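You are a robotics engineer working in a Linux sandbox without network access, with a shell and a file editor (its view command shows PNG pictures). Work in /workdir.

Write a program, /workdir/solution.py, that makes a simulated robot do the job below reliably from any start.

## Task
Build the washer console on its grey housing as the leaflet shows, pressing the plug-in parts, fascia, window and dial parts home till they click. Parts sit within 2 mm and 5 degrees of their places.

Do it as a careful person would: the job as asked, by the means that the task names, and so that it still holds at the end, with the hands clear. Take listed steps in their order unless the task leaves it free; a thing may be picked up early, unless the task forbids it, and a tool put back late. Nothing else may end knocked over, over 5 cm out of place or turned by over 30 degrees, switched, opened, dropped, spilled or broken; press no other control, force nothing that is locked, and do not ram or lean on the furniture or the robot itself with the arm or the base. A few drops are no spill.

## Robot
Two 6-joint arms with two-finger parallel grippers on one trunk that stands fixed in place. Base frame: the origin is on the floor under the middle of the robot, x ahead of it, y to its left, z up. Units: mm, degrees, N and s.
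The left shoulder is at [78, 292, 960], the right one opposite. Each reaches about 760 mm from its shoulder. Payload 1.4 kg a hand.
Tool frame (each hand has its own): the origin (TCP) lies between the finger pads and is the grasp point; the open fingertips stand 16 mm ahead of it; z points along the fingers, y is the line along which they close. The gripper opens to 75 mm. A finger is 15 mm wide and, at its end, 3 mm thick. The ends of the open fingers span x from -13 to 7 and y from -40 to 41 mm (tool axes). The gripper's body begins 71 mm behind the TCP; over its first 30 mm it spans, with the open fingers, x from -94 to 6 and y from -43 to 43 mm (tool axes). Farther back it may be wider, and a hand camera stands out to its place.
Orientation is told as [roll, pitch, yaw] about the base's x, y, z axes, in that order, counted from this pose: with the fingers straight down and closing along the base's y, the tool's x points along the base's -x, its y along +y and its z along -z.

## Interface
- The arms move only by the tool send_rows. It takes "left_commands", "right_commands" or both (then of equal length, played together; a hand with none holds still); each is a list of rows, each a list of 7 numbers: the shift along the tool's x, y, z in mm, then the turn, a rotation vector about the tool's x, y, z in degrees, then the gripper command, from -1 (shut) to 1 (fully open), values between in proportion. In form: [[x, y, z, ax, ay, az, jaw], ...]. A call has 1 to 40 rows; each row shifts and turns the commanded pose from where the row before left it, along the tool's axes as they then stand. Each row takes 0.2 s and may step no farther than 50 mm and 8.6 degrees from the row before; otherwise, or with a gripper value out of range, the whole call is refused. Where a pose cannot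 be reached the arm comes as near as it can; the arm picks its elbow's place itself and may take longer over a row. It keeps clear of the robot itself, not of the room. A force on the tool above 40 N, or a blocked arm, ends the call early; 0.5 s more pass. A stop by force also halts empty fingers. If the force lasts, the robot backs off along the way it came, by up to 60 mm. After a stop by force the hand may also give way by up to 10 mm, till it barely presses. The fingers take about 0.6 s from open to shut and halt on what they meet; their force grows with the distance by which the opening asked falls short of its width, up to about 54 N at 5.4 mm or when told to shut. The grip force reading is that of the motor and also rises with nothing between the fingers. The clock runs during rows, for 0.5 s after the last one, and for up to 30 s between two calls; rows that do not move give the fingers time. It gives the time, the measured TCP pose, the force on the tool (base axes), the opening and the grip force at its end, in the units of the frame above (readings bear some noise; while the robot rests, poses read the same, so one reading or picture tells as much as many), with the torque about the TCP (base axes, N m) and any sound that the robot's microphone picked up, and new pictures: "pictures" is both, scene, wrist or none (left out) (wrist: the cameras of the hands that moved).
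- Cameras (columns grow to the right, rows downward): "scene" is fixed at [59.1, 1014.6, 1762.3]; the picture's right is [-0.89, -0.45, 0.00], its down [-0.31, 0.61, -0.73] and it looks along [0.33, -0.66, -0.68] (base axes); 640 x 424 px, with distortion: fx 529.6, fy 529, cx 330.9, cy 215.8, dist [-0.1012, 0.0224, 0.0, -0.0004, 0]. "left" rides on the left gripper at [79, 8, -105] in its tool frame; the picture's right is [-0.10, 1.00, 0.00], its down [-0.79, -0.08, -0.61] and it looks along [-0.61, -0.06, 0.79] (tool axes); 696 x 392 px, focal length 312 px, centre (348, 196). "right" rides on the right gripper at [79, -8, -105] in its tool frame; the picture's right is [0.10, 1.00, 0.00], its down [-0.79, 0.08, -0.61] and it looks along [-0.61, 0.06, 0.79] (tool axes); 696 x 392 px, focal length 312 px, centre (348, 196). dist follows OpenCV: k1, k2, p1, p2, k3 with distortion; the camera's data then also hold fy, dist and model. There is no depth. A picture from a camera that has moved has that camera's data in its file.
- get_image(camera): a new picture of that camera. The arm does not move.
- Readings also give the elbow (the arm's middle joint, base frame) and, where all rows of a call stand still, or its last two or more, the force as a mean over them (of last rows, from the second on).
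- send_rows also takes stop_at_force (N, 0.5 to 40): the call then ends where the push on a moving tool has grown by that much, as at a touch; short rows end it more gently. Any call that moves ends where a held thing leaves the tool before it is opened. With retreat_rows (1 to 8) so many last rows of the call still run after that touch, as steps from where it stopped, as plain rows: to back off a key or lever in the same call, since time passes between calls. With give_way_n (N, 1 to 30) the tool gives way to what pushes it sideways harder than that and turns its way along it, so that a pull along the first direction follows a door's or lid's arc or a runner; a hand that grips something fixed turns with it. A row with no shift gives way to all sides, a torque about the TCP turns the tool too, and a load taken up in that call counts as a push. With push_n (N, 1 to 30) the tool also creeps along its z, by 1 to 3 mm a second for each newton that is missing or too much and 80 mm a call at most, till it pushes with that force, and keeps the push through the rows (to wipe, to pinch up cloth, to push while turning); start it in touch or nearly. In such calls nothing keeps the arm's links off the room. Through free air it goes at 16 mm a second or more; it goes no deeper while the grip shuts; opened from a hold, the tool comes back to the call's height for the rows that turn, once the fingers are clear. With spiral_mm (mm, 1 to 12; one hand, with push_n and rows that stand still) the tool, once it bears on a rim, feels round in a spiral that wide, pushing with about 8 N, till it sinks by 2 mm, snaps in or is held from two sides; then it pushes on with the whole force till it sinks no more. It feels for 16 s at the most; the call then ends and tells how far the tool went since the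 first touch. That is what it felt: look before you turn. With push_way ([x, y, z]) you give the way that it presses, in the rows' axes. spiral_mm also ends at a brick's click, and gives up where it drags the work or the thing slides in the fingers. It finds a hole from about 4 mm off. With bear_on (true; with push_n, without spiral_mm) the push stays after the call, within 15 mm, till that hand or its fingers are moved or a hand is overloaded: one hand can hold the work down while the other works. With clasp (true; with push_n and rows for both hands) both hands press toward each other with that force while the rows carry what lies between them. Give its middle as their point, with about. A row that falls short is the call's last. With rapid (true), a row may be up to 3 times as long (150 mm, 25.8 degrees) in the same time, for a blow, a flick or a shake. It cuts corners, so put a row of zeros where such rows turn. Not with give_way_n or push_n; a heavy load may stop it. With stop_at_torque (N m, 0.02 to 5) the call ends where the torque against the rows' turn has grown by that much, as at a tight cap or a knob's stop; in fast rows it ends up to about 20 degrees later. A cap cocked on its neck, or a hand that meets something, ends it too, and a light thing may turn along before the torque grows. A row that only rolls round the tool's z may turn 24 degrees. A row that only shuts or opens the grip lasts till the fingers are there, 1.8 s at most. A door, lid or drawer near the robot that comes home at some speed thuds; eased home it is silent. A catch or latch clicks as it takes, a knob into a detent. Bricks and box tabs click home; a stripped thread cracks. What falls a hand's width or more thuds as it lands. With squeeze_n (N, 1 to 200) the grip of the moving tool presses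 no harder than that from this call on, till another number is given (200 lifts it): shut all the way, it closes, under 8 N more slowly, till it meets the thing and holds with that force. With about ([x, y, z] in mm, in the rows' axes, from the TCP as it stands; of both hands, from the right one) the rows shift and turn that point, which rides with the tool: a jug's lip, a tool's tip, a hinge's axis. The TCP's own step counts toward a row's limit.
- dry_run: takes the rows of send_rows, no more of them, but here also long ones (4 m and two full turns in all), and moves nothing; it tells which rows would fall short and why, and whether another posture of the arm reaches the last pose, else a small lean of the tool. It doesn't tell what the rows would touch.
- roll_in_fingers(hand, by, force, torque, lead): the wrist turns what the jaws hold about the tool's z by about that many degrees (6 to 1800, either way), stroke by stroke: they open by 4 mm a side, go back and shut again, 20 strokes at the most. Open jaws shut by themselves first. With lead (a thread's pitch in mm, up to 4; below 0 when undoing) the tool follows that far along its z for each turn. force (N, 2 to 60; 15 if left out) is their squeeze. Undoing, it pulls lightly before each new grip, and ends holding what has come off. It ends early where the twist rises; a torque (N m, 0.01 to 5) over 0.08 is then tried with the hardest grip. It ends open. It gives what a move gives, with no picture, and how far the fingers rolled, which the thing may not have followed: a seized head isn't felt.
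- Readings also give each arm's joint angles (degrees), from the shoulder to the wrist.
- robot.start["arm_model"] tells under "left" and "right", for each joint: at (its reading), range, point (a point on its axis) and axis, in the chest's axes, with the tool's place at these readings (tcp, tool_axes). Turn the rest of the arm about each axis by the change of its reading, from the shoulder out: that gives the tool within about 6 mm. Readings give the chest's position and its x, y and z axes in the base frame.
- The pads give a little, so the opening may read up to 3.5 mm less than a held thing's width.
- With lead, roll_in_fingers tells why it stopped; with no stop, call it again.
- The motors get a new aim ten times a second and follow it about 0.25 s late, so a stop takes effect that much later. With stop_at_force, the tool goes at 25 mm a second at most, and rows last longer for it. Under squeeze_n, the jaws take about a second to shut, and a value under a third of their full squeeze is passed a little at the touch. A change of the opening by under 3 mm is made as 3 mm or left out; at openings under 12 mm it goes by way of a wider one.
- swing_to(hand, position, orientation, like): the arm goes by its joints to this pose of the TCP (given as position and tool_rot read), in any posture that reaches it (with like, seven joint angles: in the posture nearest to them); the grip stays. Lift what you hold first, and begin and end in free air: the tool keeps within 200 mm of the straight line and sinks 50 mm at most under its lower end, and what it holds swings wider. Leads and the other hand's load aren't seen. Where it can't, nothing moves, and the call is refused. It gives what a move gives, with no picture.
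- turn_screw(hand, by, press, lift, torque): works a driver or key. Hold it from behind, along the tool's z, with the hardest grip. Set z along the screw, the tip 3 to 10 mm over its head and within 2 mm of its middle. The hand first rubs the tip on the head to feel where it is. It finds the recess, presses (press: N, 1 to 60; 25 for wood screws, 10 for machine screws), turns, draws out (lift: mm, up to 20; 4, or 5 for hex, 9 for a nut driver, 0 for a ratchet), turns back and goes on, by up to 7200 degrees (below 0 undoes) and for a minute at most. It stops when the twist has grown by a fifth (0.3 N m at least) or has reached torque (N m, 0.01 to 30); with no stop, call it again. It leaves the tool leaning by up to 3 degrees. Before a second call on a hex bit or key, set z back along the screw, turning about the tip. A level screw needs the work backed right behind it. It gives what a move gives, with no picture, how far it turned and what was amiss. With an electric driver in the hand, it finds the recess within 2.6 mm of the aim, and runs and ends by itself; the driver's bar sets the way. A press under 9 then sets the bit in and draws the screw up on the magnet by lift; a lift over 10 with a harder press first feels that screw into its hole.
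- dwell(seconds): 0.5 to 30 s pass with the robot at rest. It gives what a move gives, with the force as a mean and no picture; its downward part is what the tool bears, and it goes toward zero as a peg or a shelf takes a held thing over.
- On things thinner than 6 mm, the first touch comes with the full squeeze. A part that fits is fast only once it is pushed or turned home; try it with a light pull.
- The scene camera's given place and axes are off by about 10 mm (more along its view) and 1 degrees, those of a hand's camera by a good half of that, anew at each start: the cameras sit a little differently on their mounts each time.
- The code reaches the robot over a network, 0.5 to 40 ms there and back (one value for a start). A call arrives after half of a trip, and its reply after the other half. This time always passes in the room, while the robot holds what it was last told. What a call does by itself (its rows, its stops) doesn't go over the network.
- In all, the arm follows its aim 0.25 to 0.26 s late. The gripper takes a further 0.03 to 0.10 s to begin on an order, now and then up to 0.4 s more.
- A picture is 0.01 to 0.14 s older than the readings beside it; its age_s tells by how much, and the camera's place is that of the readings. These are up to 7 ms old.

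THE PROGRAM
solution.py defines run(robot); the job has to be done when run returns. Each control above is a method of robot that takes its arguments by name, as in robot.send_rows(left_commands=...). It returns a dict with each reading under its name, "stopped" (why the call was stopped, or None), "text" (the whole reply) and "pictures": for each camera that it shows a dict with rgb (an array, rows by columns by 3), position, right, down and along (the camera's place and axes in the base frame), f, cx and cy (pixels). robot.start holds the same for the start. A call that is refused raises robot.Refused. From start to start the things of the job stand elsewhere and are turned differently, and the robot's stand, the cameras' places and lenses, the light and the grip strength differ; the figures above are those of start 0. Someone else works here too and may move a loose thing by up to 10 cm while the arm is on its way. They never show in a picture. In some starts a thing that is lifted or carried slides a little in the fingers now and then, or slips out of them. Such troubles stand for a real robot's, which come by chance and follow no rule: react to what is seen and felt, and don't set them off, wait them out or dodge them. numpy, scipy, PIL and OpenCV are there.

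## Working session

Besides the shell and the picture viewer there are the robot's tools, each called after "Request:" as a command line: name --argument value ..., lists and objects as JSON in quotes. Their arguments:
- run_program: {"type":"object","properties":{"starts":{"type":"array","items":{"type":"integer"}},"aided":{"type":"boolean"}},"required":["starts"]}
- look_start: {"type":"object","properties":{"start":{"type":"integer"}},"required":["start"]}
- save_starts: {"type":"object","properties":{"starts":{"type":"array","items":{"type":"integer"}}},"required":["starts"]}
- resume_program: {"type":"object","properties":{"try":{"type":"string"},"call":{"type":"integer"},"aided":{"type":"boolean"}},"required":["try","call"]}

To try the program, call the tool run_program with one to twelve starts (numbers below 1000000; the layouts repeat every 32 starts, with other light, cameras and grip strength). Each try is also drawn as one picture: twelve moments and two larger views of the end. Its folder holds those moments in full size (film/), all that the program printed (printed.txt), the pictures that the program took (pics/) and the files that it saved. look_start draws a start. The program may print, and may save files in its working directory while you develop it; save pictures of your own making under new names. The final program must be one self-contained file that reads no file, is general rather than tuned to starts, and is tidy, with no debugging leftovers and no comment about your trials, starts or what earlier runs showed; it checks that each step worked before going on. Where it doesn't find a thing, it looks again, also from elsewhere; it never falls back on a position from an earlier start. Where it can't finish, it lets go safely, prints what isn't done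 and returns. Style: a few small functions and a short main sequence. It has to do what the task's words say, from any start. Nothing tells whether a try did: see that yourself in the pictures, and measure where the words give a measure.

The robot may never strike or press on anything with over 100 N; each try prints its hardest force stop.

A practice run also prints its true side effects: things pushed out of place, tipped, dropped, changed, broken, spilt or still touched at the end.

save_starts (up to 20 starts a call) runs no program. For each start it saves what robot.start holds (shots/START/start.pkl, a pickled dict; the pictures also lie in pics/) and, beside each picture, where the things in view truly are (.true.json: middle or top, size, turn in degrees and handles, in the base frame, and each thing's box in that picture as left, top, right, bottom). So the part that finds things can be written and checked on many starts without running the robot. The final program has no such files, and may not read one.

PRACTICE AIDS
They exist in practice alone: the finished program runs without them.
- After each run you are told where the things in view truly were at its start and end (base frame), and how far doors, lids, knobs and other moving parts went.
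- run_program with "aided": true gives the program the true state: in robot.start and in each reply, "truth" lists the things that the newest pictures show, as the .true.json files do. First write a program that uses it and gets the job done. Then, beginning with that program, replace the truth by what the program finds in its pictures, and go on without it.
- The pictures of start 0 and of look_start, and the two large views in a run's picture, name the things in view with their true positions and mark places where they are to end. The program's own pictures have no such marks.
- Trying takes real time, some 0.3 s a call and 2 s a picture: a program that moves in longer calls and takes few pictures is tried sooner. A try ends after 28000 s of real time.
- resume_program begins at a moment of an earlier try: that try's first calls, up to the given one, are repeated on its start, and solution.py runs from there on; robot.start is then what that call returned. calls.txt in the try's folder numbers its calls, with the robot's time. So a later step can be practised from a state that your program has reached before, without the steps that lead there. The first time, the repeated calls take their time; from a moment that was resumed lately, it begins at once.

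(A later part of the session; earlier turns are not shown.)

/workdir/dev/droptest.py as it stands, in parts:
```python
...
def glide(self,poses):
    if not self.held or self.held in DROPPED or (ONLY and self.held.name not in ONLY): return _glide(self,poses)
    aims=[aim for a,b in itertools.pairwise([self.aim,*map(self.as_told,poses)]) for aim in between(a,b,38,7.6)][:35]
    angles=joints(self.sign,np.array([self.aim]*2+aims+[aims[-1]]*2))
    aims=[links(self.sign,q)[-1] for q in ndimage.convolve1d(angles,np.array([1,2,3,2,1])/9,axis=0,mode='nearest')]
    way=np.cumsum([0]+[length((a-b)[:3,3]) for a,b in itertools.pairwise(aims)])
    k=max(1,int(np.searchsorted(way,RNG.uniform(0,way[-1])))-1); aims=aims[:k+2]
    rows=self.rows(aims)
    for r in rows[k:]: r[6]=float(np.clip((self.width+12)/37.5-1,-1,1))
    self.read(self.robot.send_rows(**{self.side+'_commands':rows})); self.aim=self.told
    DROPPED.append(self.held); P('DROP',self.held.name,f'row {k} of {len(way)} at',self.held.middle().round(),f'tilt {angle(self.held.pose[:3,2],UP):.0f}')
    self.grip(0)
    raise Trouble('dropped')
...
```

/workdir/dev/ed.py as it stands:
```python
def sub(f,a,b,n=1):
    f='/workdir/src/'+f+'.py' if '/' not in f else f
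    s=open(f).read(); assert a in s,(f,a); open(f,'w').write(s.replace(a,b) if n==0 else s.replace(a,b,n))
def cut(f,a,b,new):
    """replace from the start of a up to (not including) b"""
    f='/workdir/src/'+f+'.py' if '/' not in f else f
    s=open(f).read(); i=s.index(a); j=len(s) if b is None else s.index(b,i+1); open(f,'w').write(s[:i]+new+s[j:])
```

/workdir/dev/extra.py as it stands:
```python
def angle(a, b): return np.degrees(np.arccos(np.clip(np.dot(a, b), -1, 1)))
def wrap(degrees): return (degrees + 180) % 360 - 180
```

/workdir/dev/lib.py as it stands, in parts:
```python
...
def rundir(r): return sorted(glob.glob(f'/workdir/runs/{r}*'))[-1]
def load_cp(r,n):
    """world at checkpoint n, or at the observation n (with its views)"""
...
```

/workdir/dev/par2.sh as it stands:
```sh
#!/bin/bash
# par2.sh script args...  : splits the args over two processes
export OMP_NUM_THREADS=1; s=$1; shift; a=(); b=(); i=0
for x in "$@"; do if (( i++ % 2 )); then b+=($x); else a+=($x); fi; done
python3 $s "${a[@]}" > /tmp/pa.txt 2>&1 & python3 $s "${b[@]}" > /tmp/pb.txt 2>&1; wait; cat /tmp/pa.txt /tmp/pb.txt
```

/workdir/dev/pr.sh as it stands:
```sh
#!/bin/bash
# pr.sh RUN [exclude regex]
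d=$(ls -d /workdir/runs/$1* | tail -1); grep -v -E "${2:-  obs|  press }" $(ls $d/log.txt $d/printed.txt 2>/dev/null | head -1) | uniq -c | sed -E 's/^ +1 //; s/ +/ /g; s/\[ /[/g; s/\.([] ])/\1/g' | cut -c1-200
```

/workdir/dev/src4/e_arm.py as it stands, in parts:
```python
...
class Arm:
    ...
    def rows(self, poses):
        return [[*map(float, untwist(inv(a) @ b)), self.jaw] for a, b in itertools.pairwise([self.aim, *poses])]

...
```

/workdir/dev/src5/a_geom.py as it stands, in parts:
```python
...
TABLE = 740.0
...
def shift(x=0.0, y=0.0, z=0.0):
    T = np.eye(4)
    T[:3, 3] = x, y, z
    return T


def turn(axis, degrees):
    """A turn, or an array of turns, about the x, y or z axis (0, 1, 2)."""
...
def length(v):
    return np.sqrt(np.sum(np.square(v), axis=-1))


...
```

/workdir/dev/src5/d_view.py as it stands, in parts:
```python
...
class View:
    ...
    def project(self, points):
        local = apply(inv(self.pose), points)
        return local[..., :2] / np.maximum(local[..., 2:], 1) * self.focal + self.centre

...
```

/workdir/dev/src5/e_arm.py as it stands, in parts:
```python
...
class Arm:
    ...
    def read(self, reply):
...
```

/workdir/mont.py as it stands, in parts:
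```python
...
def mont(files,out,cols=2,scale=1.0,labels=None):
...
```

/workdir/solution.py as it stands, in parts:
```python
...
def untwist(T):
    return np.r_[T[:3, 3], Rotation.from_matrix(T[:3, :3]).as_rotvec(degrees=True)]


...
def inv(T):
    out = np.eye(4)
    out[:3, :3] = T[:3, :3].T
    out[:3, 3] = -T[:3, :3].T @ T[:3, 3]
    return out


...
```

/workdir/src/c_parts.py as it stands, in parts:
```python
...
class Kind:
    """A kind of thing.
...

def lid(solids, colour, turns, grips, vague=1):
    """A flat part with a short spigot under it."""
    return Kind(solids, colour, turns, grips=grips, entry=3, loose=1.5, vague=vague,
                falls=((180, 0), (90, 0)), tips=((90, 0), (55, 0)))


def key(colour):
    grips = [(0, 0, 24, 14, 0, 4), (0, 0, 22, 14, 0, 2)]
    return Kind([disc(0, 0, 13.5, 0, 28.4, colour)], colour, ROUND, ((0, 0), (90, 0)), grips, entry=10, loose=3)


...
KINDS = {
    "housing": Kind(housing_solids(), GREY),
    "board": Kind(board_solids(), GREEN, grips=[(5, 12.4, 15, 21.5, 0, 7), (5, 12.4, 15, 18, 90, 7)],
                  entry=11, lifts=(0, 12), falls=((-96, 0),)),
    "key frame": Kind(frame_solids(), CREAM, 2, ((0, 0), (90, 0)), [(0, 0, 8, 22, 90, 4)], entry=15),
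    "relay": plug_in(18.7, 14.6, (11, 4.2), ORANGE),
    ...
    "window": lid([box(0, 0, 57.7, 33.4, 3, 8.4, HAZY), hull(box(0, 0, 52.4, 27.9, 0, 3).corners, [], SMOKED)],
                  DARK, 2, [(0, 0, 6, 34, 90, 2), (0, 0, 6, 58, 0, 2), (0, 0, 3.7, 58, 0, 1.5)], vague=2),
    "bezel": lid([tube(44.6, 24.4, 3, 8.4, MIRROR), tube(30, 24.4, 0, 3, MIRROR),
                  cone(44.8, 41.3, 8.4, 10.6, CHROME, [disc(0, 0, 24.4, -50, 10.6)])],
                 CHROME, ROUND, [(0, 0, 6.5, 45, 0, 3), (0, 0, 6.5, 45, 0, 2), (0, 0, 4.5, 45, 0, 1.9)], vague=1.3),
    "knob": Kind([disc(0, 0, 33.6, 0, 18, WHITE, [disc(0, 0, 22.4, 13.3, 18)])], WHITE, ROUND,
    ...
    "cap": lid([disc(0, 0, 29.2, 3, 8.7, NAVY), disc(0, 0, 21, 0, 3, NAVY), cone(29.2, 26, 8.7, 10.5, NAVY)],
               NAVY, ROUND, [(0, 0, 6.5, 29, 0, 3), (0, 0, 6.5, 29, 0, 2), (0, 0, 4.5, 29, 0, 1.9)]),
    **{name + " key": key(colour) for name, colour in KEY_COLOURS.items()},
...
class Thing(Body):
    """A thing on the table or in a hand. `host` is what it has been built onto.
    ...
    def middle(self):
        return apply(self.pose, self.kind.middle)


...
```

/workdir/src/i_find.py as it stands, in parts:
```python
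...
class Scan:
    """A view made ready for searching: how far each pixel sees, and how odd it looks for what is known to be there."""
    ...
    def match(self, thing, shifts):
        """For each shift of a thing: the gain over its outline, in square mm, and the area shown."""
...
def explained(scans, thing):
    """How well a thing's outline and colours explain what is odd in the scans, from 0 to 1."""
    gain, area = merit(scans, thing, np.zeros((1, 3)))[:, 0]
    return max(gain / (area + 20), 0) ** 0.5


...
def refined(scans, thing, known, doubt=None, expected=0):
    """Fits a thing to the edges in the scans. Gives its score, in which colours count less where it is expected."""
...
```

```bash
cd /workdir; sed -n '176,400p' /tmp/o.txt | grep -v truth | head -110; cat dev/zoomthing.py; cat mont.py; ls runs/060_start9/my | sed -n 30,60p | tr '\n' ' '
```

```text
618 === FLIP capacitor
629 found capacitor [702 145 745] tilt 91 moved 2.0 1 best 0.55
629 left w 18 cost 2.3 via [385 344] tilt 90 leans 46 45
665 found capacitor [379 336 745] tilt 90 moved 0.9 3 best 0.50
665 left w 18 cost 0.4 final leans 30 45
689 === RIGHT capacitor True
699 found capacitor [379 327 750] tilt 180 moved 1.6 180 best 0.40
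699 left w 18 cost 0.3 via [368 333] tilt 112 leans 40 28
733 found capacitor [367 325 745] tilt 90 moved 3.5 21 best 0.55
733 left w 18 cost 0.0 via [368 314] tilt 90 leans 0 0
768 found capacitor [368 323 745] tilt 90 moved 1.2 1 best 0.55
768 left w 18 cost 0.7 final leans 35 55
806 found capacitor [502 337 750] tilt 0 moved 0.5 0 best 0.60
806 === FLIP knob
818 found knob [630 -302 749] tilt 0 moved 1.2 1 best 0.58
818 right w 34 cost 0.4 via [288 -490] tilt 90 leans 50 40
855 found knob [286 -500 757] tilt 90 moved 2.3 2 best 0.29
855 right w 34 cost 0.2 final leans 35 40
883 === RIGHT knob True
892 found knob [439 -512 749] tilt 180 moved 1.8 180 best 0.59
892 right w 34 cost 0.4 via [272 -9] tilt 90 leans 35 55
910 TROUBLE stopped in row 18 (right hand): the held thing left the tool; the commanded pose is now the measu
912 TROUBLE the knob has slipped out
933 found knob [493 -311 763] tilt 180 moved 56.7 42 best 0.35
943 found knob [493 -311 763] tilt 180 moved 0.4 0 best 0.41
943 right w 34 cost 0.3 via [284 81] tilt 90 leans 35 55
984 found knob [283 89 757] tilt 89 moved 3.2 0 best 0.31
984 left w 34 cost 0.6 final leans 54 35
1018 found knob [381 438 749] tilt 0 moved 0.1 0 best 0.54
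##### 19
62 === FLIP cap
81 found cap [345 -542 745] tilt 0 moved 99.8 1 best 0.43
91 found cap [345 -541 745] tilt 0 moved 0.4 0 best 0.32
91 right w 29 cost 0.6 via [383 -445] tilt 90 leans 50 40
127 found cap [378 -451 755] tilt 90 moved 1.7 2 best 0.31
127 right w 29 cost 0.1 final leans 25 25
154 === RIGHT cap True
164 found cap [380 -441 745] tilt 180 moved 8.0 180 best 0.44
164 right w 29 cost 0.6 via [380 -341] tilt 90 leans 50 40
209 found cap [384 -320 745] tilt 180 moved 19.3 90 best 0.33
209 right w 29 cost 0.6 via [380 -341] tilt 90 leans 50 40
222 TROUBLE the cap is not in the fingers
236 found cap [391 -309 745] tilt 180 moved 18.1 0 best 0.34
236 right w 29 cost 0.6 via [375 -453] tilt 90 leans 35 55
240 TROUBLE the cap has moved
253 found cap [391 -309 745] tilt 180 moved 3.2 0 best 0.37
253 right w 29 cost 0.8 via [272 -203] tilt 90 leans 50 40
287 found cap [270 -198 755] tilt 90 moved 1.4 1 best 0.35
287 right w 29 cost 0.6 final leans 40 50
323 found cap [497 -462 745] tilt 0 moved 4.3 0 best 0.37
323 === FLIP bezel
333 found bezel [293 -130 745] tilt 1 moved 1.8 1 best 0.53
333 right w 45 cost 1.2 via [281 -307] tilt 90 leans 51 40
369 found bezel [287 -310 762] tilt 90 moved 3.4 0 best 0.29
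369 right w 45 cost 0.2 final leans 30 20
394 === RIGHT bezel True
404 found bezel [290 -322 745] tilt 0 moved 11.9 0 best 0.36
404 === FLIP window
414 found window [523 -347 755] tilt 0 moved 2.2 1 best 0.56
414 right w 34 cost 0.1 via [380 -450] tilt 0 leans 0 0
450 found window [380 -450 744] tilt 0 moved 0.8 0 best 0.48
450 right w 58 cost 0.6 via [296 -446] tilt 90 leans 50 40
483 found window [297 -451 757] tilt 90 moved 0.2 0 best 0.47
483 right w 58 cost 0.2 final leans 35 15
509 === RIGHT window True
519 found window [378 -455 744] tilt 180 moved 4.8 180 best 0.41
519 right w 58 cost 0.8 via [376 -452] tilt 90 leans 35 55
556 found window [362 -461 744] tilt 180 moved 25.3 90 best 0.40
567 found window [363 -461 744] tilt 0 moved 1.5 180 best 0.39
567 === FLIP buzzer
579 found buzzer [580 114 748] tilt 1 moved 0.3 0 best 0.53
579 left w 14 cost 0.2 via [380 138] tilt 0 leans 24 25
613 found buzzer [381 137 748] tilt 0 moved 1.0 0 best 0.46
613 left w 14 cost 0.9 via [272 142] tilt 90 leans 55 35
649 found buzzer [271 149 747] tilt 90 moved 0.8 0 best 0.46
649 left w 14 cost 0.3 final leans 30 45
672 === RIGHT buzzer True
683 found buzzer [272 151 748] tilt 180 moved 1.8 180 best 0.37
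683 left w 14 cost 0.4 via [320 319] tilt 108 leans 45 27
718 found buzzer [320 313 747] tilt 90 moved 3.0 18 best 0.53
718 left w 14 cost 0.2 via [272 -260] tilt 90 leans 30 30
756 found buzzer [274 -252 747] tilt 90 moved 1.2 0 best 0.34
756 right w 14 cost 0.6 final leans 35 55
789 found buzzer [560 -485 748] tilt 0 moved 0.8 0 best 0.45
789 === FLIP display
801 found display [395 358 746] tilt 23 moved 0.4 0 best 0.72
801 left w 50 cost 0.1 via [372 343] tilt 90 leans 27 40
835 found display [368 336 752] tilt 90 moved 0.5 0 best 0.56
835 left w 50 cost 0.2 final leans 30 45
859 === RIGHT display True
868 found display [380 447 748] tilt 180 moved 3.2 180 best 0.45
868 left w 50 cost 0.3 via [380 442] tilt 100 leans 30 50
904 found display [380 448 752] tilt 90 moved 1.7 10 best 0.57
904 left w 50 cost 0.0 via [377 456] tilt 55 leans 15 20
938 found display [381 451 751] tilt 55 moved 0.3 0 best 0.68
938 left w 50 cost 0.2 final leans 30 25
973 found display [498 450 746] tilt 22 moved 3.4 22 best 0.62
# zoomthing.py RUN NAME cols half scale calls... : raw crops around a thing with the model's edges
import sys; exec(open('/workdir/dev/lib.py').read())
run,name,cols,half,S=sys.argv[1],sys.argv[2],int(sys.argv[3]),int(sys.argv[4]),float(sys.argv[5]); ims=[];labs=[]
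for c in sys.argv[6:]:
    n=int(c.rstrip('rlx')); w=load_cp(run,n); v=w.arms[0].view if 'l' in c else w.arms[1].view if 'r' in c else w.view
    t=min(w.named(name),key=lambda t:length(t.middle()-v.pose[:3,3]-v.pose[:3,2]*130))
    far=length(t.middle()-v.pose[:3,3]); h=int(half*312/far); s=2*half*S/(2*h)
    x,y=v.project(t.middle()).astype(int); raw=cv2.imread(f"{rundir(run)}/my/{n-(1 if ('l' in c and w.arms[1].__dict__.get('view') is w.view and w.arms[0].__dict__.get('view')) or ('r' in c and w.arms[0].__dict__.get('view') is w.view and w.arms[1].__dict__.get('view')) else 0):04d}r.jpg")
    M=np.array([[s,0,(h-x)*s],[0,s,(h-y)*s]]); im=cv2.warpAffine((255*(raw/255)**.7).astype(np.uint8),M,(int(2*h*s),)*2,flags=cv2.INTER_CUBIC)
    if 'x' not in c:
        o=Outline(v,t,[b for b in w.things if b is not t]); o.measure(2); m=o.misses()[0]
        for p,wt,e in zip(o.pixels()[0],o.weight,m): cv2.circle(im,tuple((M@np.r_[p,1]*8).astype(int)),9,(0,255,0) if wt>.2 and abs(e)<.8 else (0,0,255),-1,cv2.LINE_AA,3)
    ims.append(im); labs.append(c)
mont(ims,'/workdir/v/a.png',cols,1,labs)
import sys,cv2,numpy as np
def mont(files,out,cols=2,scale=1.0,labels=None):
    ims=[cv2.imread(f) if isinstance(f,str) else f for f in files]
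    ims=[cv2.resize(i,None,fx=scale,fy=scale,interpolation=cv2.INTER_CUBIC if scale>1 else cv2.INTER_AREA) for i in ims]
    h=max(i.shape[0] for i in ims); w=max(i.shape[1] for i in ims)
    rows=(len(ims)+cols-1)//cols
    M=np.zeros((rows*h,cols*w,3),np.uint8)
    for k,i in enumerate(ims):
        i=i.copy()
        lab=labels[k] if labels else (files[k][-28:] if isinstance(files[k],str) else str(k))
        cv2.putText(i,lab,(3,12),cv2.FONT_HERSHEY_SIMPLEX,0.4,(0,255,255),1)
        M[k//cols*h:k//cols*h+i.shape[0],k%cols*w:k%cols*w+i.shape[1]]=i
    cv2.imwrite(out,M)
if __name__=='__main__':
    mont(sys.argv[4:],sys.argv[1],int(sys.argv[2]),float(sys.argv[3]))
0100r.jpg 0104.jpg 0104.pkl 0104r.jpg 0107.jpg 0107.pkl 0107r.jpg 0111.jpg 0111.pkl 0111r.jpg 0117.jpg 0117.pkl 0117r.jpg 0121.jpg 0121.pkl 0121r.jpg 0124.jpg 0124.pkl 0124r.jpg 0126.jpg 0126.pkl 0126r.jpg 0134.jpg 0134.pkl 0134r.jpg 0138.jpg 0138.pkl 0138r.jpg 0141.jpg 0141.pkl 0141r.jpg 
```

```bash
cd /workdir; cat > dev/flatset.py <<'E'
exec(open('/workdir/dev/lib.py').read())
def finds(run,names):
    out=[]
    for l in open(rundir(run)+'/log.txt'):
        m=re.match(r'\s*(\d+)\s+found (.*?) \[(.*?)\] yaw (\S+) tilt (\d+)',l)
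        if m and m[2] in names: out.append((run,int(m[1]),m[2],np.array(m[3].split(),float),float(m[4]),int(m[5])))
    return out
def views_at(run,n,k=3):
    ns=sorted(int(f[-8:-4]) for f in glob.glob(rundir(run)+'/my/*.pkl')); ns=[x for x in ns if x<=n][-k:]
    ws=[load_cp(run,x) for x in ns]; return ws[-1],[w.view for w in ws]
def crop(v,p,half,S):
    far=length(p-v.pose[:3,3]); h=half*312/far; s=S/(2*h); x,y=v.project(p)
    return cv2.warpAffine((255*(v.rgb.clip(0,255)/255)**.7).astype(np.uint8)[:,:,::-1].copy(),np.array([[s,0,(h-x)*s],[0,s,(h-y)*s]]),(S,S),flags=cv2.INTER_CUBIC)
if __name__=='__main__':
    name=sys.argv[1]; ims=[];labs=[]
    for r in sys.argv[2:]:
        for run,n,_,p,yaw,tilt in finds(r,[name]):
            if 20<tilt<160: continue
            w,V=views_at(run,n); V.sort(key=lambda v:length(p-v.pose[:3,3]))
            for v in V[:2]: ims.append(crop(v,p,KINDS[name].radius*1.25,150)); labs.append(f'{run[9:]} {n} t{tilt}')
    mont(ims,'/workdir/v/a.png',8,1,labs)
E
OMP_NUM_THREADS=1 python3 dev/flatset.py cap 060_start9 060_start15 060_start18 060_start19; cp v/a.png v/cap.png; OMP_NUM_THREADS=1 python3 dev/flatset.py bezel 060_start9 060_start15 060_start18 060_start19; cp v/a.png v/bezel.png;  OMP_NUM_THREADS=1 python3 dev/flatset.py window 060_start9 060_start15 060_start18 060_start19
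```

```text
(no output)
```

View /workdir/v/cap.png

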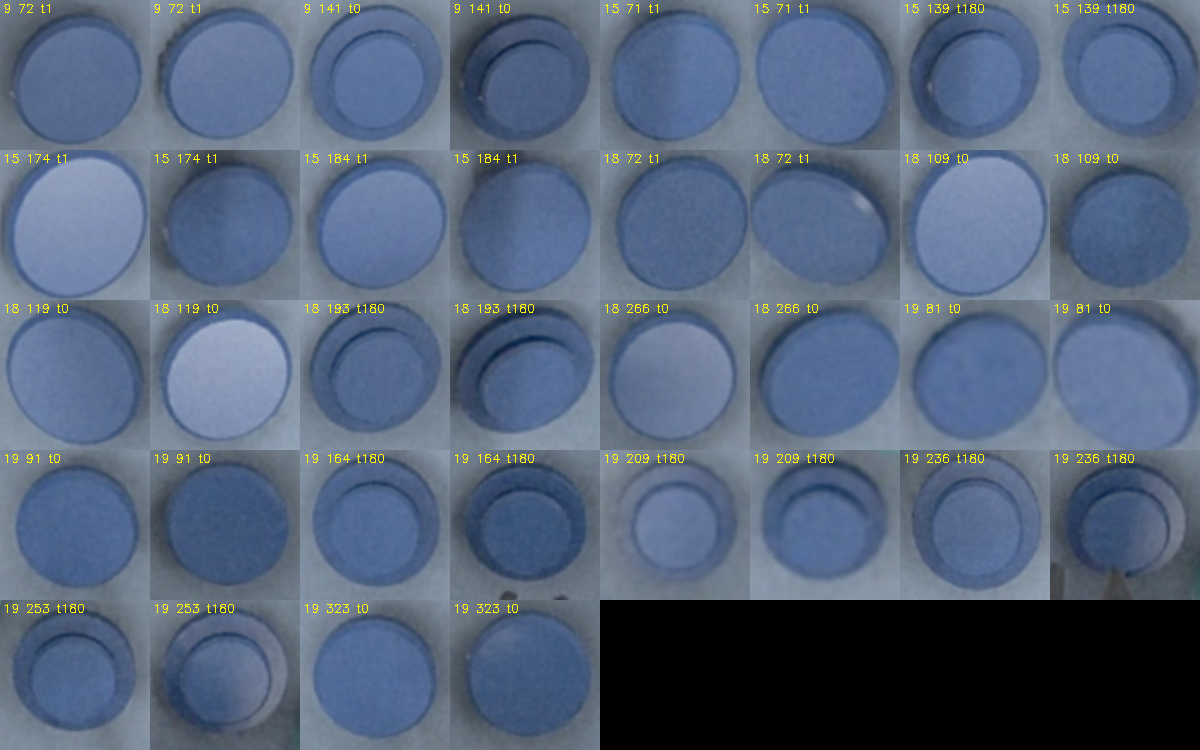

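View /workdir/v/bezel.png

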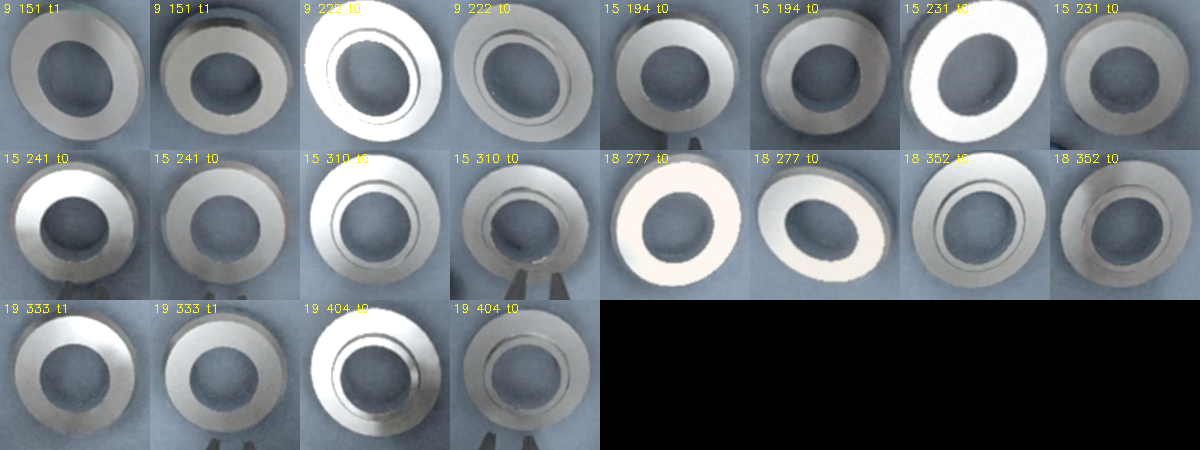

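View /workdir/v/a.png

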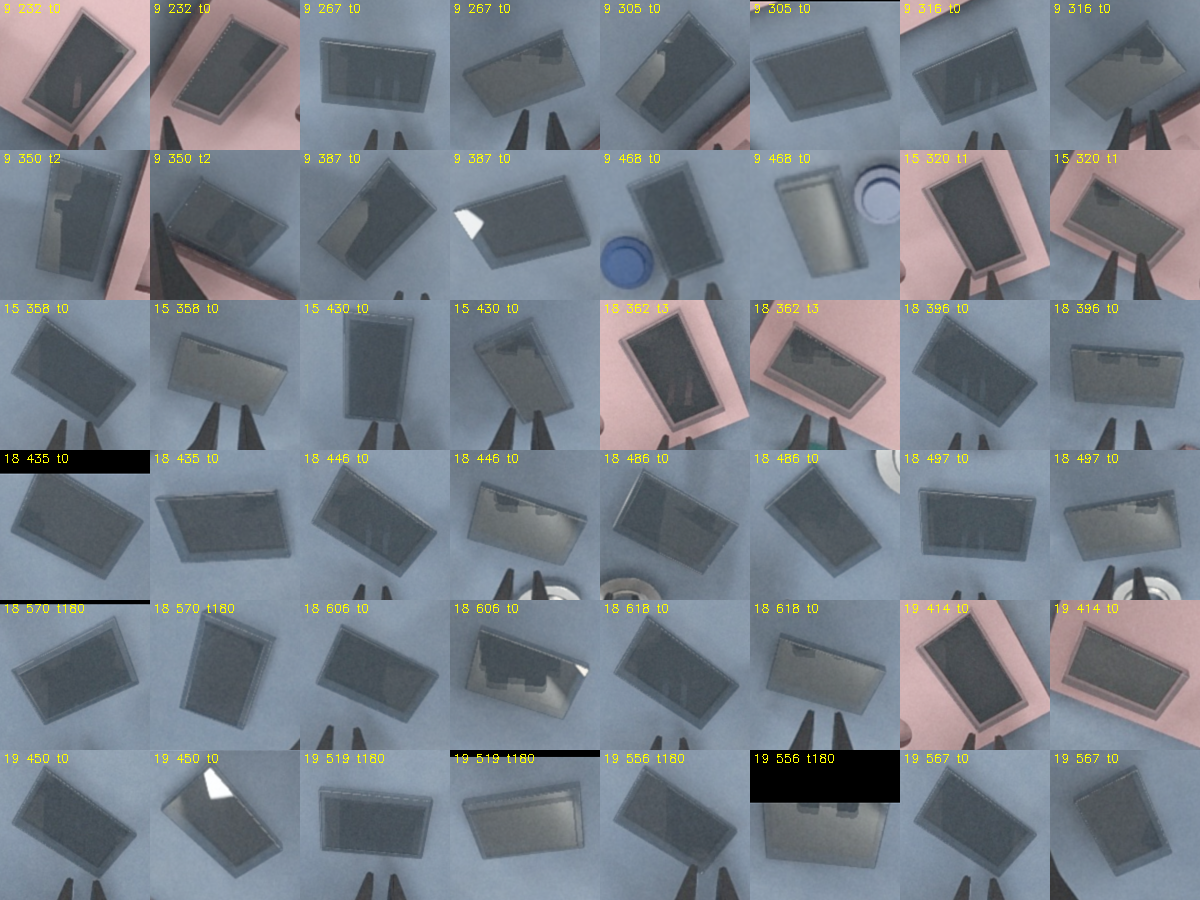

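```bash
cd /workdir; cat > dev/flatscore.py <<'E'
import sys; args=sys.argv[1:]; __name__='x'
exec(open('/workdir/dev/flatset.py').read())
DOWNS={('9',141),('15',139),('18',193),('19',164),('19',209),('19',236),('19',253),('9',222),('15',310),('18',352),('19',404),('9',468),('15',430),('18',570),('19',519)}
for name in args:
  for r in ('060_start9','060_start15','060_start18','060_start19'):
    for run,n,_,p,yaw,tilt in finds(r,[name]):
        if 20<tilt<160: continue
        w,V=views_at(run,n); k=KINDS[name]; known=[t for t in w.things if t.name!=name]; S=[Scan(v,known) for v in V]; out=[]
        for rest in (k.rests[0],k.falls[0]):
            best=(0,0,0)
            for dx,dy in ((0,0),(1.5,0),(-1.5,0),(0,1.5),(0,-1.5)):
                t=Thing(name,shift(p[0]+dx,p[1]+dy,round(p[2]-k.middle[2]) if p[2]>750 else TABLE)@turn(2,yaw)@rest); s=refined(S,t,known); e=explained(S,t); best=max(best,(s,s/max(e,1e-3),e))
            out.append(best)
        print(name,run[9:],n,'DOWN' if (run[9:],n) in DOWNS else 'up  ',np.round(out[0],2),np.round(out[1],2),f'ratio {out[1][0]/out[0][0]:.2f}',flush=True)
E
dev/par2.sh dev/flatscore.py cap window bezel
```

```text
cap 9 72 up   [0.51 0.55 0.94] [0.25 0.27 0.92] ratio 0.48
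cap 9 141 DOWN [0.28 0.31 0.91] [0.29 0.32 0.91] ratio 1.03
cap 15 71 up   [0.5  0.51 0.97] [0.3  0.31 0.96] ratio 0.60
cap 15 139 DOWN [0.24 0.28 0.86] [0.36 0.39 0.93] ratio 1.48
cap 15 174 up   [0.47 0.52 0.9 ] [0.27 0.31 0.89] ratio 0.59
cap 15 184 up   [0.52 0.55 0.95] [0.28 0.3  0.95] ratio 0.55
cap 18 72 up   [0.41 0.43 0.95] [0.32 0.33 0.95] ratio 0.77
cap 18 109 up   [0.42 0.47 0.9 ] [0.27 0.3  0.89] ratio 0.64
cap 18 119 up   [0.41 0.49 0.83] [0.27 0.32 0.83] ratio 0.65
cap 18 193 DOWN [0.22 0.25 0.88] [0.29 0.32 0.91] ratio 1.35
cap 18 266 up   [0.39 0.42 0.92] [0.29 0.32 0.91] ratio 0.74
cap 19 81 up   [0.46 0.49 0.94] [0.33 0.35 0.93] ratio 0.71
cap 19 91 up   [0.31 0.33 0.92] [0.24 0.25 0.93] ratio 0.77
cap 19 164 DOWN [0.25 0.28 0.9 ] [0.42 0.45 0.92] ratio 1.68
cap 19 209 DOWN [0.31 0.36 0.85] [0.46 0.51 0.9 ] ratio 1.48
cap 19 236 DOWN [0.2  0.24 0.85] [0.32 0.37 0.87] ratio 1.58
cap 19 253 DOWN [0.2  0.24 0.84] [0.33 0.39 0.86] ratio 1.63
cap 19 323 up   [0.37 0.39 0.94] [0.3  0.32 0.94] ratio 0.81
bezel 9 151 up   [0.49 0.57 0.87] [0.2  0.27 0.72] ratio 0.40
bezel 9 222 DOWN [0.44 0.5  0.88] [0.22 0.3  0.73] ratio 0.49
bezel 15 194 up   [0.5  0.59 0.84] [0.23 0.32 0.73] ratio 0.47
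bezel 15 231 up   [0.42 0.48 0.87] [0.28 0.37 0.76] ratio 0.67
bezel 15 241 up   [0.51 0.57 0.88] [0.25 0.34 0.74] ratio 0.49
bezel 15 310 DOWN [0.46 0.52 0.89] [0.26 0.34 0.77] ratio 0.58
bezel 18 277 up   [0.48 0.55 0.87] [0.23 0.36 0.66] ratio 0.49
bezel 18 352 DOWN [0.45 0.51 0.88] [0.23 0.32 0.73] ratio 0.51
bezel 19 333 up   [0.46 0.53 0.88] [0.25 0.35 0.74] ratio 0.55
bezel 19 404 DOWN [0.35 0.41 0.86] [0.24 0.31 0.78] ratio 0.70
window 9 232 up   [0.48 0.75 0.65] [0.41 0.68 0.61] ratio 0.85
window 9 267 up   [0.42 0.65 0.65] [0.18 0.28 0.65] ratio 0.42
window 9 305 up   [0.34 0.55 0.61] [0.23 0.38 0.61] ratio 0.69
window 9 316 up   [0.33 0.52 0.64] [0.21 0.33 0.64] ratio 0.64
window 9 350 up   [0.26 0.4  0.66] [0.2  0.31 0.65] ratio 0.75
window 9 387 up   [0.35 0.57 0.62] [0.24 0.39 0.62] ratio 0.68
window 9 468 DOWN [0.33 0.53 0.63] [0.37 0.59 0.63] ratio 1.10
window 15 320 up   [0.41 0.62 0.66] [0.36 0.57 0.63] ratio 0.89
window 15 358 up   [0.45 0.69 0.66] [0.21 0.32 0.66] ratio 0.46
window 15 430 DOWN [0.3  0.5  0.59] [0.25 0.43 0.59] ratio 0.85
window 18 362 up   [0.48 0.75 0.64] [0.43 0.72 0.6 ] ratio 0.89
window 18 396 up   [0.4  0.63 0.65] [0.23 0.35 0.64] ratio 0.56
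window 18 435 up   [0.27 0.44 0.62] [0.33 0.53 0.62] ratio 1.20
window 18 446 up   [0.43 0.69 0.63] [0.27 0.43 0.63] ratio 0.63
window 18 486 up   [0.35 0.58 0.61] [0.2  0.33 0.61] ratio 0.58
window 18 497 up   [0.44 0.69 0.63] [0.24 0.39 0.63] ratio 0.56
window 18 570 DOWN [0.24 0.42 0.58] [0.33 0.56 0.59] ratio 1.37
window 18 606 up   [0.3  0.49 0.61] [0.2  0.33 0.6 ] ratio 0.66
window 18 618 up   [0.36 0.57 0.63] [0.25 0.4  0.63] ratio 0.71
window 19 414 up   [0.51 0.79 0.65] [0.45 0.75 0.6 ] ratio 0.89
window 19 450 up   [0.4  0.67 0.6 ] [0.21 0.35 0.6 ] ratio 0.52
window 19 519 DOWN [0.24 0.39 0.61] [0.4  0.64 0.62] ratio 1.67
window 19 556 up   [0.31 0.48 0.65] [0.4  0.6  0.66] ratio 1.26
window 19 567 up   [0.38 0.58 0.65] [0.31 0.48 0.66] ratio 0.83
```

```bash
cd /workdir; python3 - <<'E'
exec(open('/workdir/dev/ed.py').read())
f='src/c_parts.py'
cut(f,'def lid(','def key(','''def lid(solids, colour, turns, grips, vague=1, falls=((90, 0),)):
    """A flat part with a short spigot under it."""
    return Kind(solids, colour, turns, grips=grips, entry=3, loose=1.5, vague=vague,
                falls=falls, tips=((90, 0), (55, 0)))


''')
sub(f,", (0, 0, 3.7, 58, 0, 1.5)]","]")
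sub(f,", (0, 0, 4.5, 45, 0, 1.9)]","]")
sub(f,"(0, 0, 4.5, 29, 0, 1.9)]),","(0, 0, 4.5, 29, 0, 1.9)],\n               falls=((90, 0), (180, 0))),")
sub('dev/droptest.py',"    rows=self.rows(aims)\n","    rows=[[*map(float, untwist(inv(a) @ b)), self.jaw] for a, b in itertools.pairwise([self.aim, *aims])]\n")
E
grep -n -A8 '"window": lid' src/c_parts.py; dev/build.sh t; cat dev/droptest.py >> solution.py
```

```text
144:    "window": lid([box(0, 0, 57.7, 33.4, 3, 8.4, HAZY), hull(box(0, 0, 52.4, 27.9, 0, 3).corners, [], SMOKED)],
145-                  DARK, 2, [(0, 0, 6, 34, 90, 2), (0, 0, 6, 58, 0, 2)], vague=2),
146-    "bezel": lid([tube(44.6, 24.4, 3, 8.4, MIRROR), tube(30, 24.4, 0, 3, MIRROR),
147-                  cone(44.8, 41.3, 8.4, 10.6, CHROME, [disc(0, 0, 24.4, -50, 10.6)])],
148-                 CHROME, ROUND, [(0, 0, 6.5, 45, 0, 3), (0, 0, 6.5, 45, 0, 2)], vague=1.3),
149-    "knob": Kind([disc(0, 0, 33.6, 0, 18, WHITE, [disc(0, 0, 22.4, 13.3, 18)])], WHITE, ROUND,
150-                 ((0, 0), (90, 0), (180, 0)), [(0, 0, 12, 34, 0, 5), (0, 0, 8, 34, 0, 3)], entry=10, tips=((102, 0),)),
151-    "cap": lid([disc(0, 0, 29.2, 3, 8.7, NAVY), disc(0, 0, 21, 0, 3, NAVY), cone(29.2, 26, 8.7, 10.5, NAVY)],
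152-               NAVY, ROUND, [(0, 0, 6.5, 29, 0, 3), (0, 0, 6.5, 29, 0, 2), (0, 0, 4.5, 29, 0, 1.9)],
2368 solution.py
```

Request:
run_program --starts '[2,7,12,26]' --aided true

```text
start 2: the program ran to its end; ended at 6710 s after 2931 calls; force stops 0; side effects: none; picture: runs/061_start2/film.png
truly, at the start (base frame, mm): console housing middle [423.0, -53.0, 749.0], turned -88.0 degrees; circuit board middle [297.0, -45.0, 763.0], turned -106.0 degrees; key frame middle [513.0, 264.0, 746.0], turned -86.0 degrees; red push key middle [572.0, 80.0, 755.0], turned 89.0 degrees; blue push key middle [277.0, 339.0, 755.0], turned 57.0 degrees; grey push key middle [569.0, 31.0, 755.0], turned 118.0 degrees; grey push key middle [422.0, -462.0, 755.0], turned 143.0 degrees; grey push key middle [201.0, 195.0, 755.0], turned 119.0 degrees; green push key middle [280.0, 147.0, 755.0], turned -112.0 degrees; light ring middle [504.0, -463.0, 751.0], turned 0.0 degrees; console fascia middle [505.0, -50.0, 756.0], turned -90.0 degrees; relay middle [207.0, 127.0, 747.0], turned 3.0 degrees; relay middle [446.0, 356.0, 747.0], turned 84.0 degrees; film capacitor middle [638.0, 218.0, 745.0], turned -140.0 degrees; buzzer middle [214.0, 273.0, 748.0], turned -145.0 degrees; time display middle [583.0, 328.0, 746.0], turned 109.0 degrees
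truly, at the end (base frame, mm): console housing middle [426.0, -57.0, 749.0], turned -89.0 degrees; circuit board middle [426.0, -56.0, 759.0], turned -89.0 degrees; red push key middle [412.0, 59.0, 768.0], turned -100.0 degrees; blue push key middle [413.0, 38.0, 768.0], turned -133.0 degrees; grey push key middle [414.0, -24.0, 768.0], turned 80.0 degrees; grey push key middle [414.0, -4.0, 768.0], turned -151.0 degrees; grey push key middle [413.0, 17.0, 768.0], turned -57.0 degrees; green push key middle [415.0, -46.0, 768.0], turned 71.0 degrees; light ring middle [429.0, -167.0, 761.0], turned 46.0 degrees; console fascia middle [426.0, -57.0, 761.0], turned -89.0 degrees; time display middle [427.0, -102.0, 764.0], turned -89.0 degrees; display window middle [426.0, -103.0, 782.0], turned -89.0 degrees; dial bezel middle [428.0, -167.0, 779.0], turned 159.0 degrees; programme grip middle [428.0, -166.0, 794.0], turned 100.0 degrees; centre cap middle [428.0, -166.0, 805.0], turned -117.0 degrees; trim holder middle [451.0, -318.0, 746.0], turned -98.0 degrees
cpu 971 real 3591 mem 693;  in its seat but has not clicked; poke window False; 2214 the window lies in its seat but has not clicked; poke window False; 2298 the window lies in its seat but has not clicked; poke window False; 2389 the window lies in its seat but has not clicked; 2444 the window lies in its seat but has not clicked; poke window False; 2527 the window lies in its seat but has not clicked; poke window False; LOST window; 2588 the bezel has slipped out; 2590 the bezel has slipped out; 2682 the bezel is not in the fingers; 2765 the knob has slipped out; 2767 the knob has slipped out; 2849 the cap has slipped out; 2851 the cap has slipped out; 2905 the cap lies in its seat but has not clicked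; poke cap True

start 7: the program ran to its end; ended at 8693 s after 3808 calls; force stops 0; side effects: none; picture: runs/061_start7/film.png
truly, at the start (base frame, mm): console housing middle [513.0, 109.0, 749.0], turned -94.0 degrees; circuit board middle [355.0, 386.0, 751.0], turned 75.0 degrees; key frame middle [607.0, 423.0, 746.0], turned -89.0 degrees; red push key middle [437.0, 395.0, 755.0], turned 162.0 degrees; blue push key middle [363.0, 160.0, 755.0], turned -161.0 degrees; grey push key middle [294.0, 212.0, 755.0], turned -40.0 degrees; grey push key middle [312.0, -239.0, 755.0], turned 85.0 degrees; grey push key middle [405.0, -123.0, 755.0], turned -79.0 degrees; green push key middle [315.0, -39.0, 755.0], turned 167.0 degrees; light ring middle [334.0, -151.0, 751.0], turned 95.0 degrees; console fascia middle [623.0, 132.0, 756.0], turned -89.0 degrees; relay middle [710.0, 375.0, 747.0], turned -77.0 degrees; relay middle [352.0, 209.0, 747.0], turned 72.0 degrees; film capacitor middle [567.0, 514.0, 745.0], turned 162.0 degrees; buzzer middle [363.0, 114.0, 748.0], turned -131.0 degrees; time display middle [652.0, 354.0, 746.0], turned 87.0 degrees
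truly, at the end (base frame, mm): console housing middle [471.0, 136.0, 749.0], turned -87.0 degrees; circuit board middle [471.0, 136.0, 759.0], turned -87.0 degrees; key frame middle [457.0, 199.0, 756.0], turned 93.0 degrees; red push key middle [455.0, 251.0, 768.0], turned -53.0 degrees; grey push key middle [456.0, 209.0, 768.0], turned -54.0 degrees; grey push key middle [457.0, 188.0, 768.0], turned 14.0 degrees; grey push key middle [458.0, 168.0, 768.0], turned -98.0 degrees; console fascia middle [471.0, 136.0, 761.0], turned -87.0 degrees; time display middle [473.0, 90.0, 764.0], turned -88.0 degrees; display window middle [473.0, 90.0, 779.0], turned -87.0 degrees; dial bezel middle [476.0, 26.0, 779.0], turned 157.0 degrees; programme grip middle [476.0, 26.0, 794.0], turned 166.0 degrees; centre cap middle [476.0, 26.0, 805.0], turned -72.0 degrees; plug-in parts holder middle [520.0, 362.0, 746.0], turned -90.0 degrees
cpu 1484 real 6037 mem 757; een key does not go in; 2470 the green key does not go in; 2593 the green key does not go in; 2712 the green key does not go in; 2818 the green key does not go in; 2928 the green key does not go in; 3045 the green key does not go in; 3127 the housing has moved; LOST green key; 3182 the fascia has slipped out; 3183 the fascia has slipped out; 3322 the window has slipped out; 3324 the window has slipped out; 3388 the window lies in its seat but has not clicked; poke window True; 3442 the bezel has slipped out; 3443 the bezel has slipped out; 3535 the knob has slipped out; 3536 the knob has slipped out; 3625 the cap has moved; 3654 the cap has slipped out; 3656 the cap has slipped out; drag cap

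start 12: the program ran to its end; ended at 7237 s after 3006 calls; force stops 0; side effects: none; picture: runs/061_start12/film.png
truly, at the start (base frame, mm): console housing middle [446.0, 59.0, 749.0], turned -86.0 degrees; circuit board middle [249.0, -174.0, 751.0], turned 91.0 degrees; key frame middle [685.0, 357.0, 746.0], turned 122.0 degrees; red push key middle [613.0, 230.0, 755.0], turned -96.0 degrees; blue push key middle [314.0, 2.0, 755.0], turned -99.0 degrees; grey push key middle [604.0, 332.0, 755.0], turned 92.0 degrees; grey push key middle [605.0, -121.0, 755.0], turned 150.0 degrees; grey push key middle [253.0, 132.0, 755.0], turned -37.0 degrees; green push key middle [355.0, 250.0, 755.0], turned 93.0 degrees; light ring middle [328.0, -206.0, 751.0], turned 38.0 degrees; console fascia middle [543.0, 46.0, 756.0], turned -90.0 degrees; relay middle [663.0, 246.0, 747.0], turned -158.0 degrees; relay middle [298.0, 157.0, 747.0], turned 109.0 degrees; film capacitor middle [271.0, 95.0, 745.0], turned -83.0 degrees; buzzer middle [634.0, 137.0, 748.0], turned -67.0 degrees; time display middle [354.0, 399.0, 746.0], turned 3.0 degrees
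truly, at the end (base frame, mm): console housing middle [452.0, 60.0, 749.0], turned -86.0 degrees; circuit board middle [452.0, 59.0, 759.0], turned -86.0 degrees; key frame middle [436.0, 122.0, 756.0], turned 94.0 degrees; red push key middle [433.0, 174.0, 768.0], turned -8.0 degrees; blue push key middle [434.0, 153.0, 768.0], turned -126.0 degrees; grey push key middle [437.0, 112.0, 768.0], turned -14.0 degrees; grey push key middle [529.0, -75.0, 747.0], turned 20.0 degrees; grey push key middle [436.0, 132.0, 768.0], turned 42.0 degrees; green push key middle [440.0, 69.0, 768.0], turned 69.0 degrees; console fascia middle [452.0, 60.0, 761.0], turned -86.0 degrees; time display middle [455.0, 14.0, 764.0], turned -86.0 degrees; display window middle [455.0, 14.0, 779.0], turned -86.0 degrees; dial bezel middle [459.0, -50.0, 779.0], turned -148.0 degrees; programme grip middle [459.0, -50.0, 794.0], turned 78.0 degrees; centre cap middle [459.0, -50.0, 805.0], turned 160.0 degrees; plug-in parts holder middle [470.0, 312.0, 746.0], turned -90.0 degrees
cpu 1141 real 3641 mem 865; ; 2069 the grey key has slipped out; 2070 the grey key has slipped out; 2163 the grey key has slipped out; 2165 the grey key has slipped out; LOST grey key; 2341 the green key has slipped out; 2342 the green key has slipped out; 2495 the fascia has slipped out; 2496 the fascia has slipped out; 2627 the window has slipped out; 2629 the window has slipped out; 2688 the window lies in its seat but has not clicked; poke window True; 2747 the bezel has slipped out; 2749 the bezel has slipped out; poke bezel True; 2800 the knob has slipped out; 2802 the knob has slipped out; 2910 the cap has slipped out; 2912 the cap has slipped out; 2978 the cap lies in its seat but has not clicked; poke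 cap True

start 26: the program ran to its end; ended at 5787 s after 2632 calls; force stops 0; side effects: none; picture: runs/061_start26/film.png
truly, at the start (base frame, mm): console housing middle [478.0, 121.0, 749.0], turned -90.0 degrees; circuit board middle [378.0, 87.0, 763.0], turned -89.0 degrees; key frame middle [562.0, 396.0, 746.0], turned -97.0 degrees; red push key middle [291.0, 53.0, 755.0], turned 133.0 degrees; blue push key middle [307.0, 247.0, 755.0], turned -50.0 degrees; grey push key middle [268.0, 236.0, 755.0], turned 117.0 degrees; grey push key middle [324.0, 148.0, 755.0], turned -9.0 degrees; grey push key middle [306.0, 94.0, 755.0], turned -179.0 degrees; green push key middle [348.0, 305.0, 755.0], turned 102.0 degrees; light ring middle [302.0, -182.0, 751.0], turned 164.0 degrees; console fascia middle [570.0, 118.0, 756.0], turned -93.0 degrees; relay middle [414.0, 504.0, 747.0], turned 180.0 degrees; relay middle [468.0, 514.0, 747.0], turned -61.0 degrees; film capacitor middle [648.0, 400.0, 745.0], turned -125.0 degrees; buzzer middle [656.0, 5.0, 748.0], turned -12.0 degrees; time display middle [349.0, 405.0, 746.0], turned 125.0 degrees
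truly, at the end (base frame, mm): console housing middle [455.0, 86.0, 749.0], turned -90.0 degrees; circuit board middle [454.0, 86.0, 759.0], turned -90.0 degrees; red push key middle [444.0, 203.0, 768.0], turned -165.0 degrees; blue push key middle [443.0, 182.0, 768.0], turned 162.0 degrees; grey push key middle [443.0, 161.0, 768.0], turned -108.0 degrees; grey push key middle [443.0, 119.0, 768.0], turned 51.0 degrees; grey push key middle [443.0, 140.0, 768.0], turned 164.0 degrees; green push key middle [443.0, 98.0, 768.0], turned 144.0 degrees; light ring middle [454.0, -24.0, 761.0], turned -106.0 degrees; console fascia middle [455.0, 86.0, 761.0], turned -90.0 degrees; buzzer middle [547.0, 66.0, 747.0], turned 83.0 degrees; time display middle [454.0, 40.0, 764.0], turned -91.0 degrees; display window middle [454.0, 40.0, 779.0], turned -90.0 degrees; dial bezel middle [454.0, -24.0, 779.0], turned -139.0 degrees; programme grip middle [454.0, -24.0, 794.0], turned 100.0 degrees; centre cap middle [454.0, -24.0, 805.0], turned 130.0 degrees
cpu 797 real 2981 mem 706; y key has slipped out; 1996 the green key has slipped out; 1997 the green key has slipped out; 2091 the fascia has slipped out; 2092 the fascia has slipped out; 2127 stopped in row 3 (left hand): the held thing left the tool; the commanded pose is now the measured one; 2128 the fascia has slipped out; 2215 the window has slipped out; 2217 the window has slipped out; 2307 the bezel has slipped out; 2309 the bezel has slipped out; 2365 the bezel lies in its seat but has not clicked; poke bezel True; drag knob; 2441 the knob has slipped out; 2443 the knob has slipped out; 2539 the cap has slipped out; 2541 the cap has slipped out; 2605 the cap lies in its seat but has not clicked; poke cap True
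```

```bash
cd /workdir; dev/pr.sh 061_start2 | grep -v "clear way" | awk '/DONE fascia/{p=1} p' | grep -v -E "there edges|guess|truth" | head -70
```

```text
2183 CHECKPOINT DONE fascia cpu 675 real 2465 mem 706
2195 found window [480 -188 754] yaw 89 tilt 1 moved 1.8 1 best 0.56
2195 MOVE window right w 34 cost 0.2 via [320 -72] tilt 0 leans 1 0
2210 shut 33.20
2212 taken w 33.20 in hand [0.1 -0.1 -0.3 -0.4 0.3 -0.3]
2214 DROP window row 8 of 17 at [376 -110 779] tilt 1
2215 TROUBLE the window has slipped out
2217 TROUBLE the window has slipped out
2219 recovered
2230 found window [405 -132 757] yaw 61 tilt 1 moved 36.6 0 best 0.45
2241 found window [404 -132 757] yaw 61 tilt 0 moved 0.4 1 best 0.56
2241 MOVE window right w 34 cost 0.1 final leans 20 20
2254 shut 32.90
2256 taken w 32.90 in hand [-0.1 -0.1 1 -0 -0 -0.1]
2260 watcher [-288.2 76.5 118.6]
2262 load [-0.1 0.1 0.3 0 -0.2 -0.1] sup 0.58 base 0.79 w 32.90
2266 lined [0.4 -0.3 -2.9 -0.1 0.9 0 ]
2269 misfit is_in_mouth [0.6 2.2] [-0.5 0.2 1.9 0.1 -0.7 -0.1]
2275 # snap 
2276 PRESS True
2279 CHECKPOINT DONE window cpu 699 real 2571 mem 706
2289 found bezel [414 -305 745] yaw -20 tilt 0 moved 1.4 0 best 0.46
2289 MOVE bezel right w 45 cost 0.0 final leans 0 0
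2302 shut 45.00
2304 taken w 45.00 in hand [0 0.3 -1.2 2 -0.2 -0.1]
2306 DROP bezel row 7 of 39 at [414 -275 786] tilt 2
2307 TROUBLE the bezel has slipped out
2309 TROUBLE the bezel has slipped out
2311 recovered
2322 found bezel [414 -285 745] yaw 0 tilt 0 moved 10.5 3 best 0.47
2322 MOVE bezel right w 45 cost 0.0 final leans 10 10
2336 shut 45.00
2338 taken w 45.00 in hand [-0.8 0.1 -0.2 1.4 -0.1 -0.3]
2343 watcher [-206.4 119.2 121.9]
2345 load [-0.8 0.2 1.4 -0.1 -1.6 -0.1] sup 0.51 base 0.61 w 45.00
2352 lined [0.3 1.3 2.6 0.7 -0.9 0 ]
2355 misfit is_in_mouth [2 4.4] [1.3 1.5 4.3 0.1 -0.4 -0.1]
2362 PRESS False
2365 TROUBLE the bezel lies in its seat but has not clicked
2368 recovered
2378 found bezel [454 -25 781] yaw -30 tilt 2 moved 0.6 2 best 0.37
2378 misfit is_in_mouth [0.7 2.5] [0.1 -0.7 2.1 -0.5 -1.8 59.9]
2390 # snap 
2391 PRESS True
2392 POKED True
2392 CHECKPOINT DONE bezel cpu 726 real 2692 mem 706
2401 found knob [781 -226 749] yaw -0 tilt 0 moved 0.9 2 best 0.70
2401 MOVE none
2401 DRAG knob right [-69.6 -7.1 0 ] lean 65 roll -0.78 [24.6 3.4 14.7]
2420 found knob [715 -235 749] yaw -0 tilt 0 moved 4.5 0 best 0.54
2420 MOVE knob right w 34 cost 0.4 final leans 45 45
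2436 shut 32.90
2438 taken w 32.90 in hand [1.2 0 0.8 0.1 0.2 -0.1]
2440 DROP knob row 7 of 20 at [574 -70 813] tilt 1
2441 TROUBLE the knob has slipped out
2443 TROUBLE the knob has slipped out
2445 recovered
2464 found knob [637 -122 749] yaw 0 tilt 0 moved 82.9 1 best 0.68
2473 found knob [637 -122 749] yaw -1 tilt 0 moved 0.3 0 best 0.62
2473 MOVE knob right w 34 cost 0.2 final leans 35 35
2487 shut 32.90
2489 taken w 32.90 in hand [-0.2 0 -0.1 0.1 0.4 -0.1]
2493 watcher [-205.5 120.4 128.5]
2495 load [0.7 0.1 0.4 0.4 -2.4 -0.4] sup 0.42 base 0.81 w 32.90
2498 lined [0.5 -0.8 -0.3 0.2 -0.3 -0.1]
2501 misfit is_in_mouth [1.1 2.5] [0.5 1 2 1.5 -0.1 -0.1]
2506 # snap 
2507 PRESS True
2510 CHECKPOINT DONE knob cpu 761 real 2841 mem 706
2520 found cap [597 -96 745] yaw 0 tilt 0 moved 1.1 0 best 0.38
```

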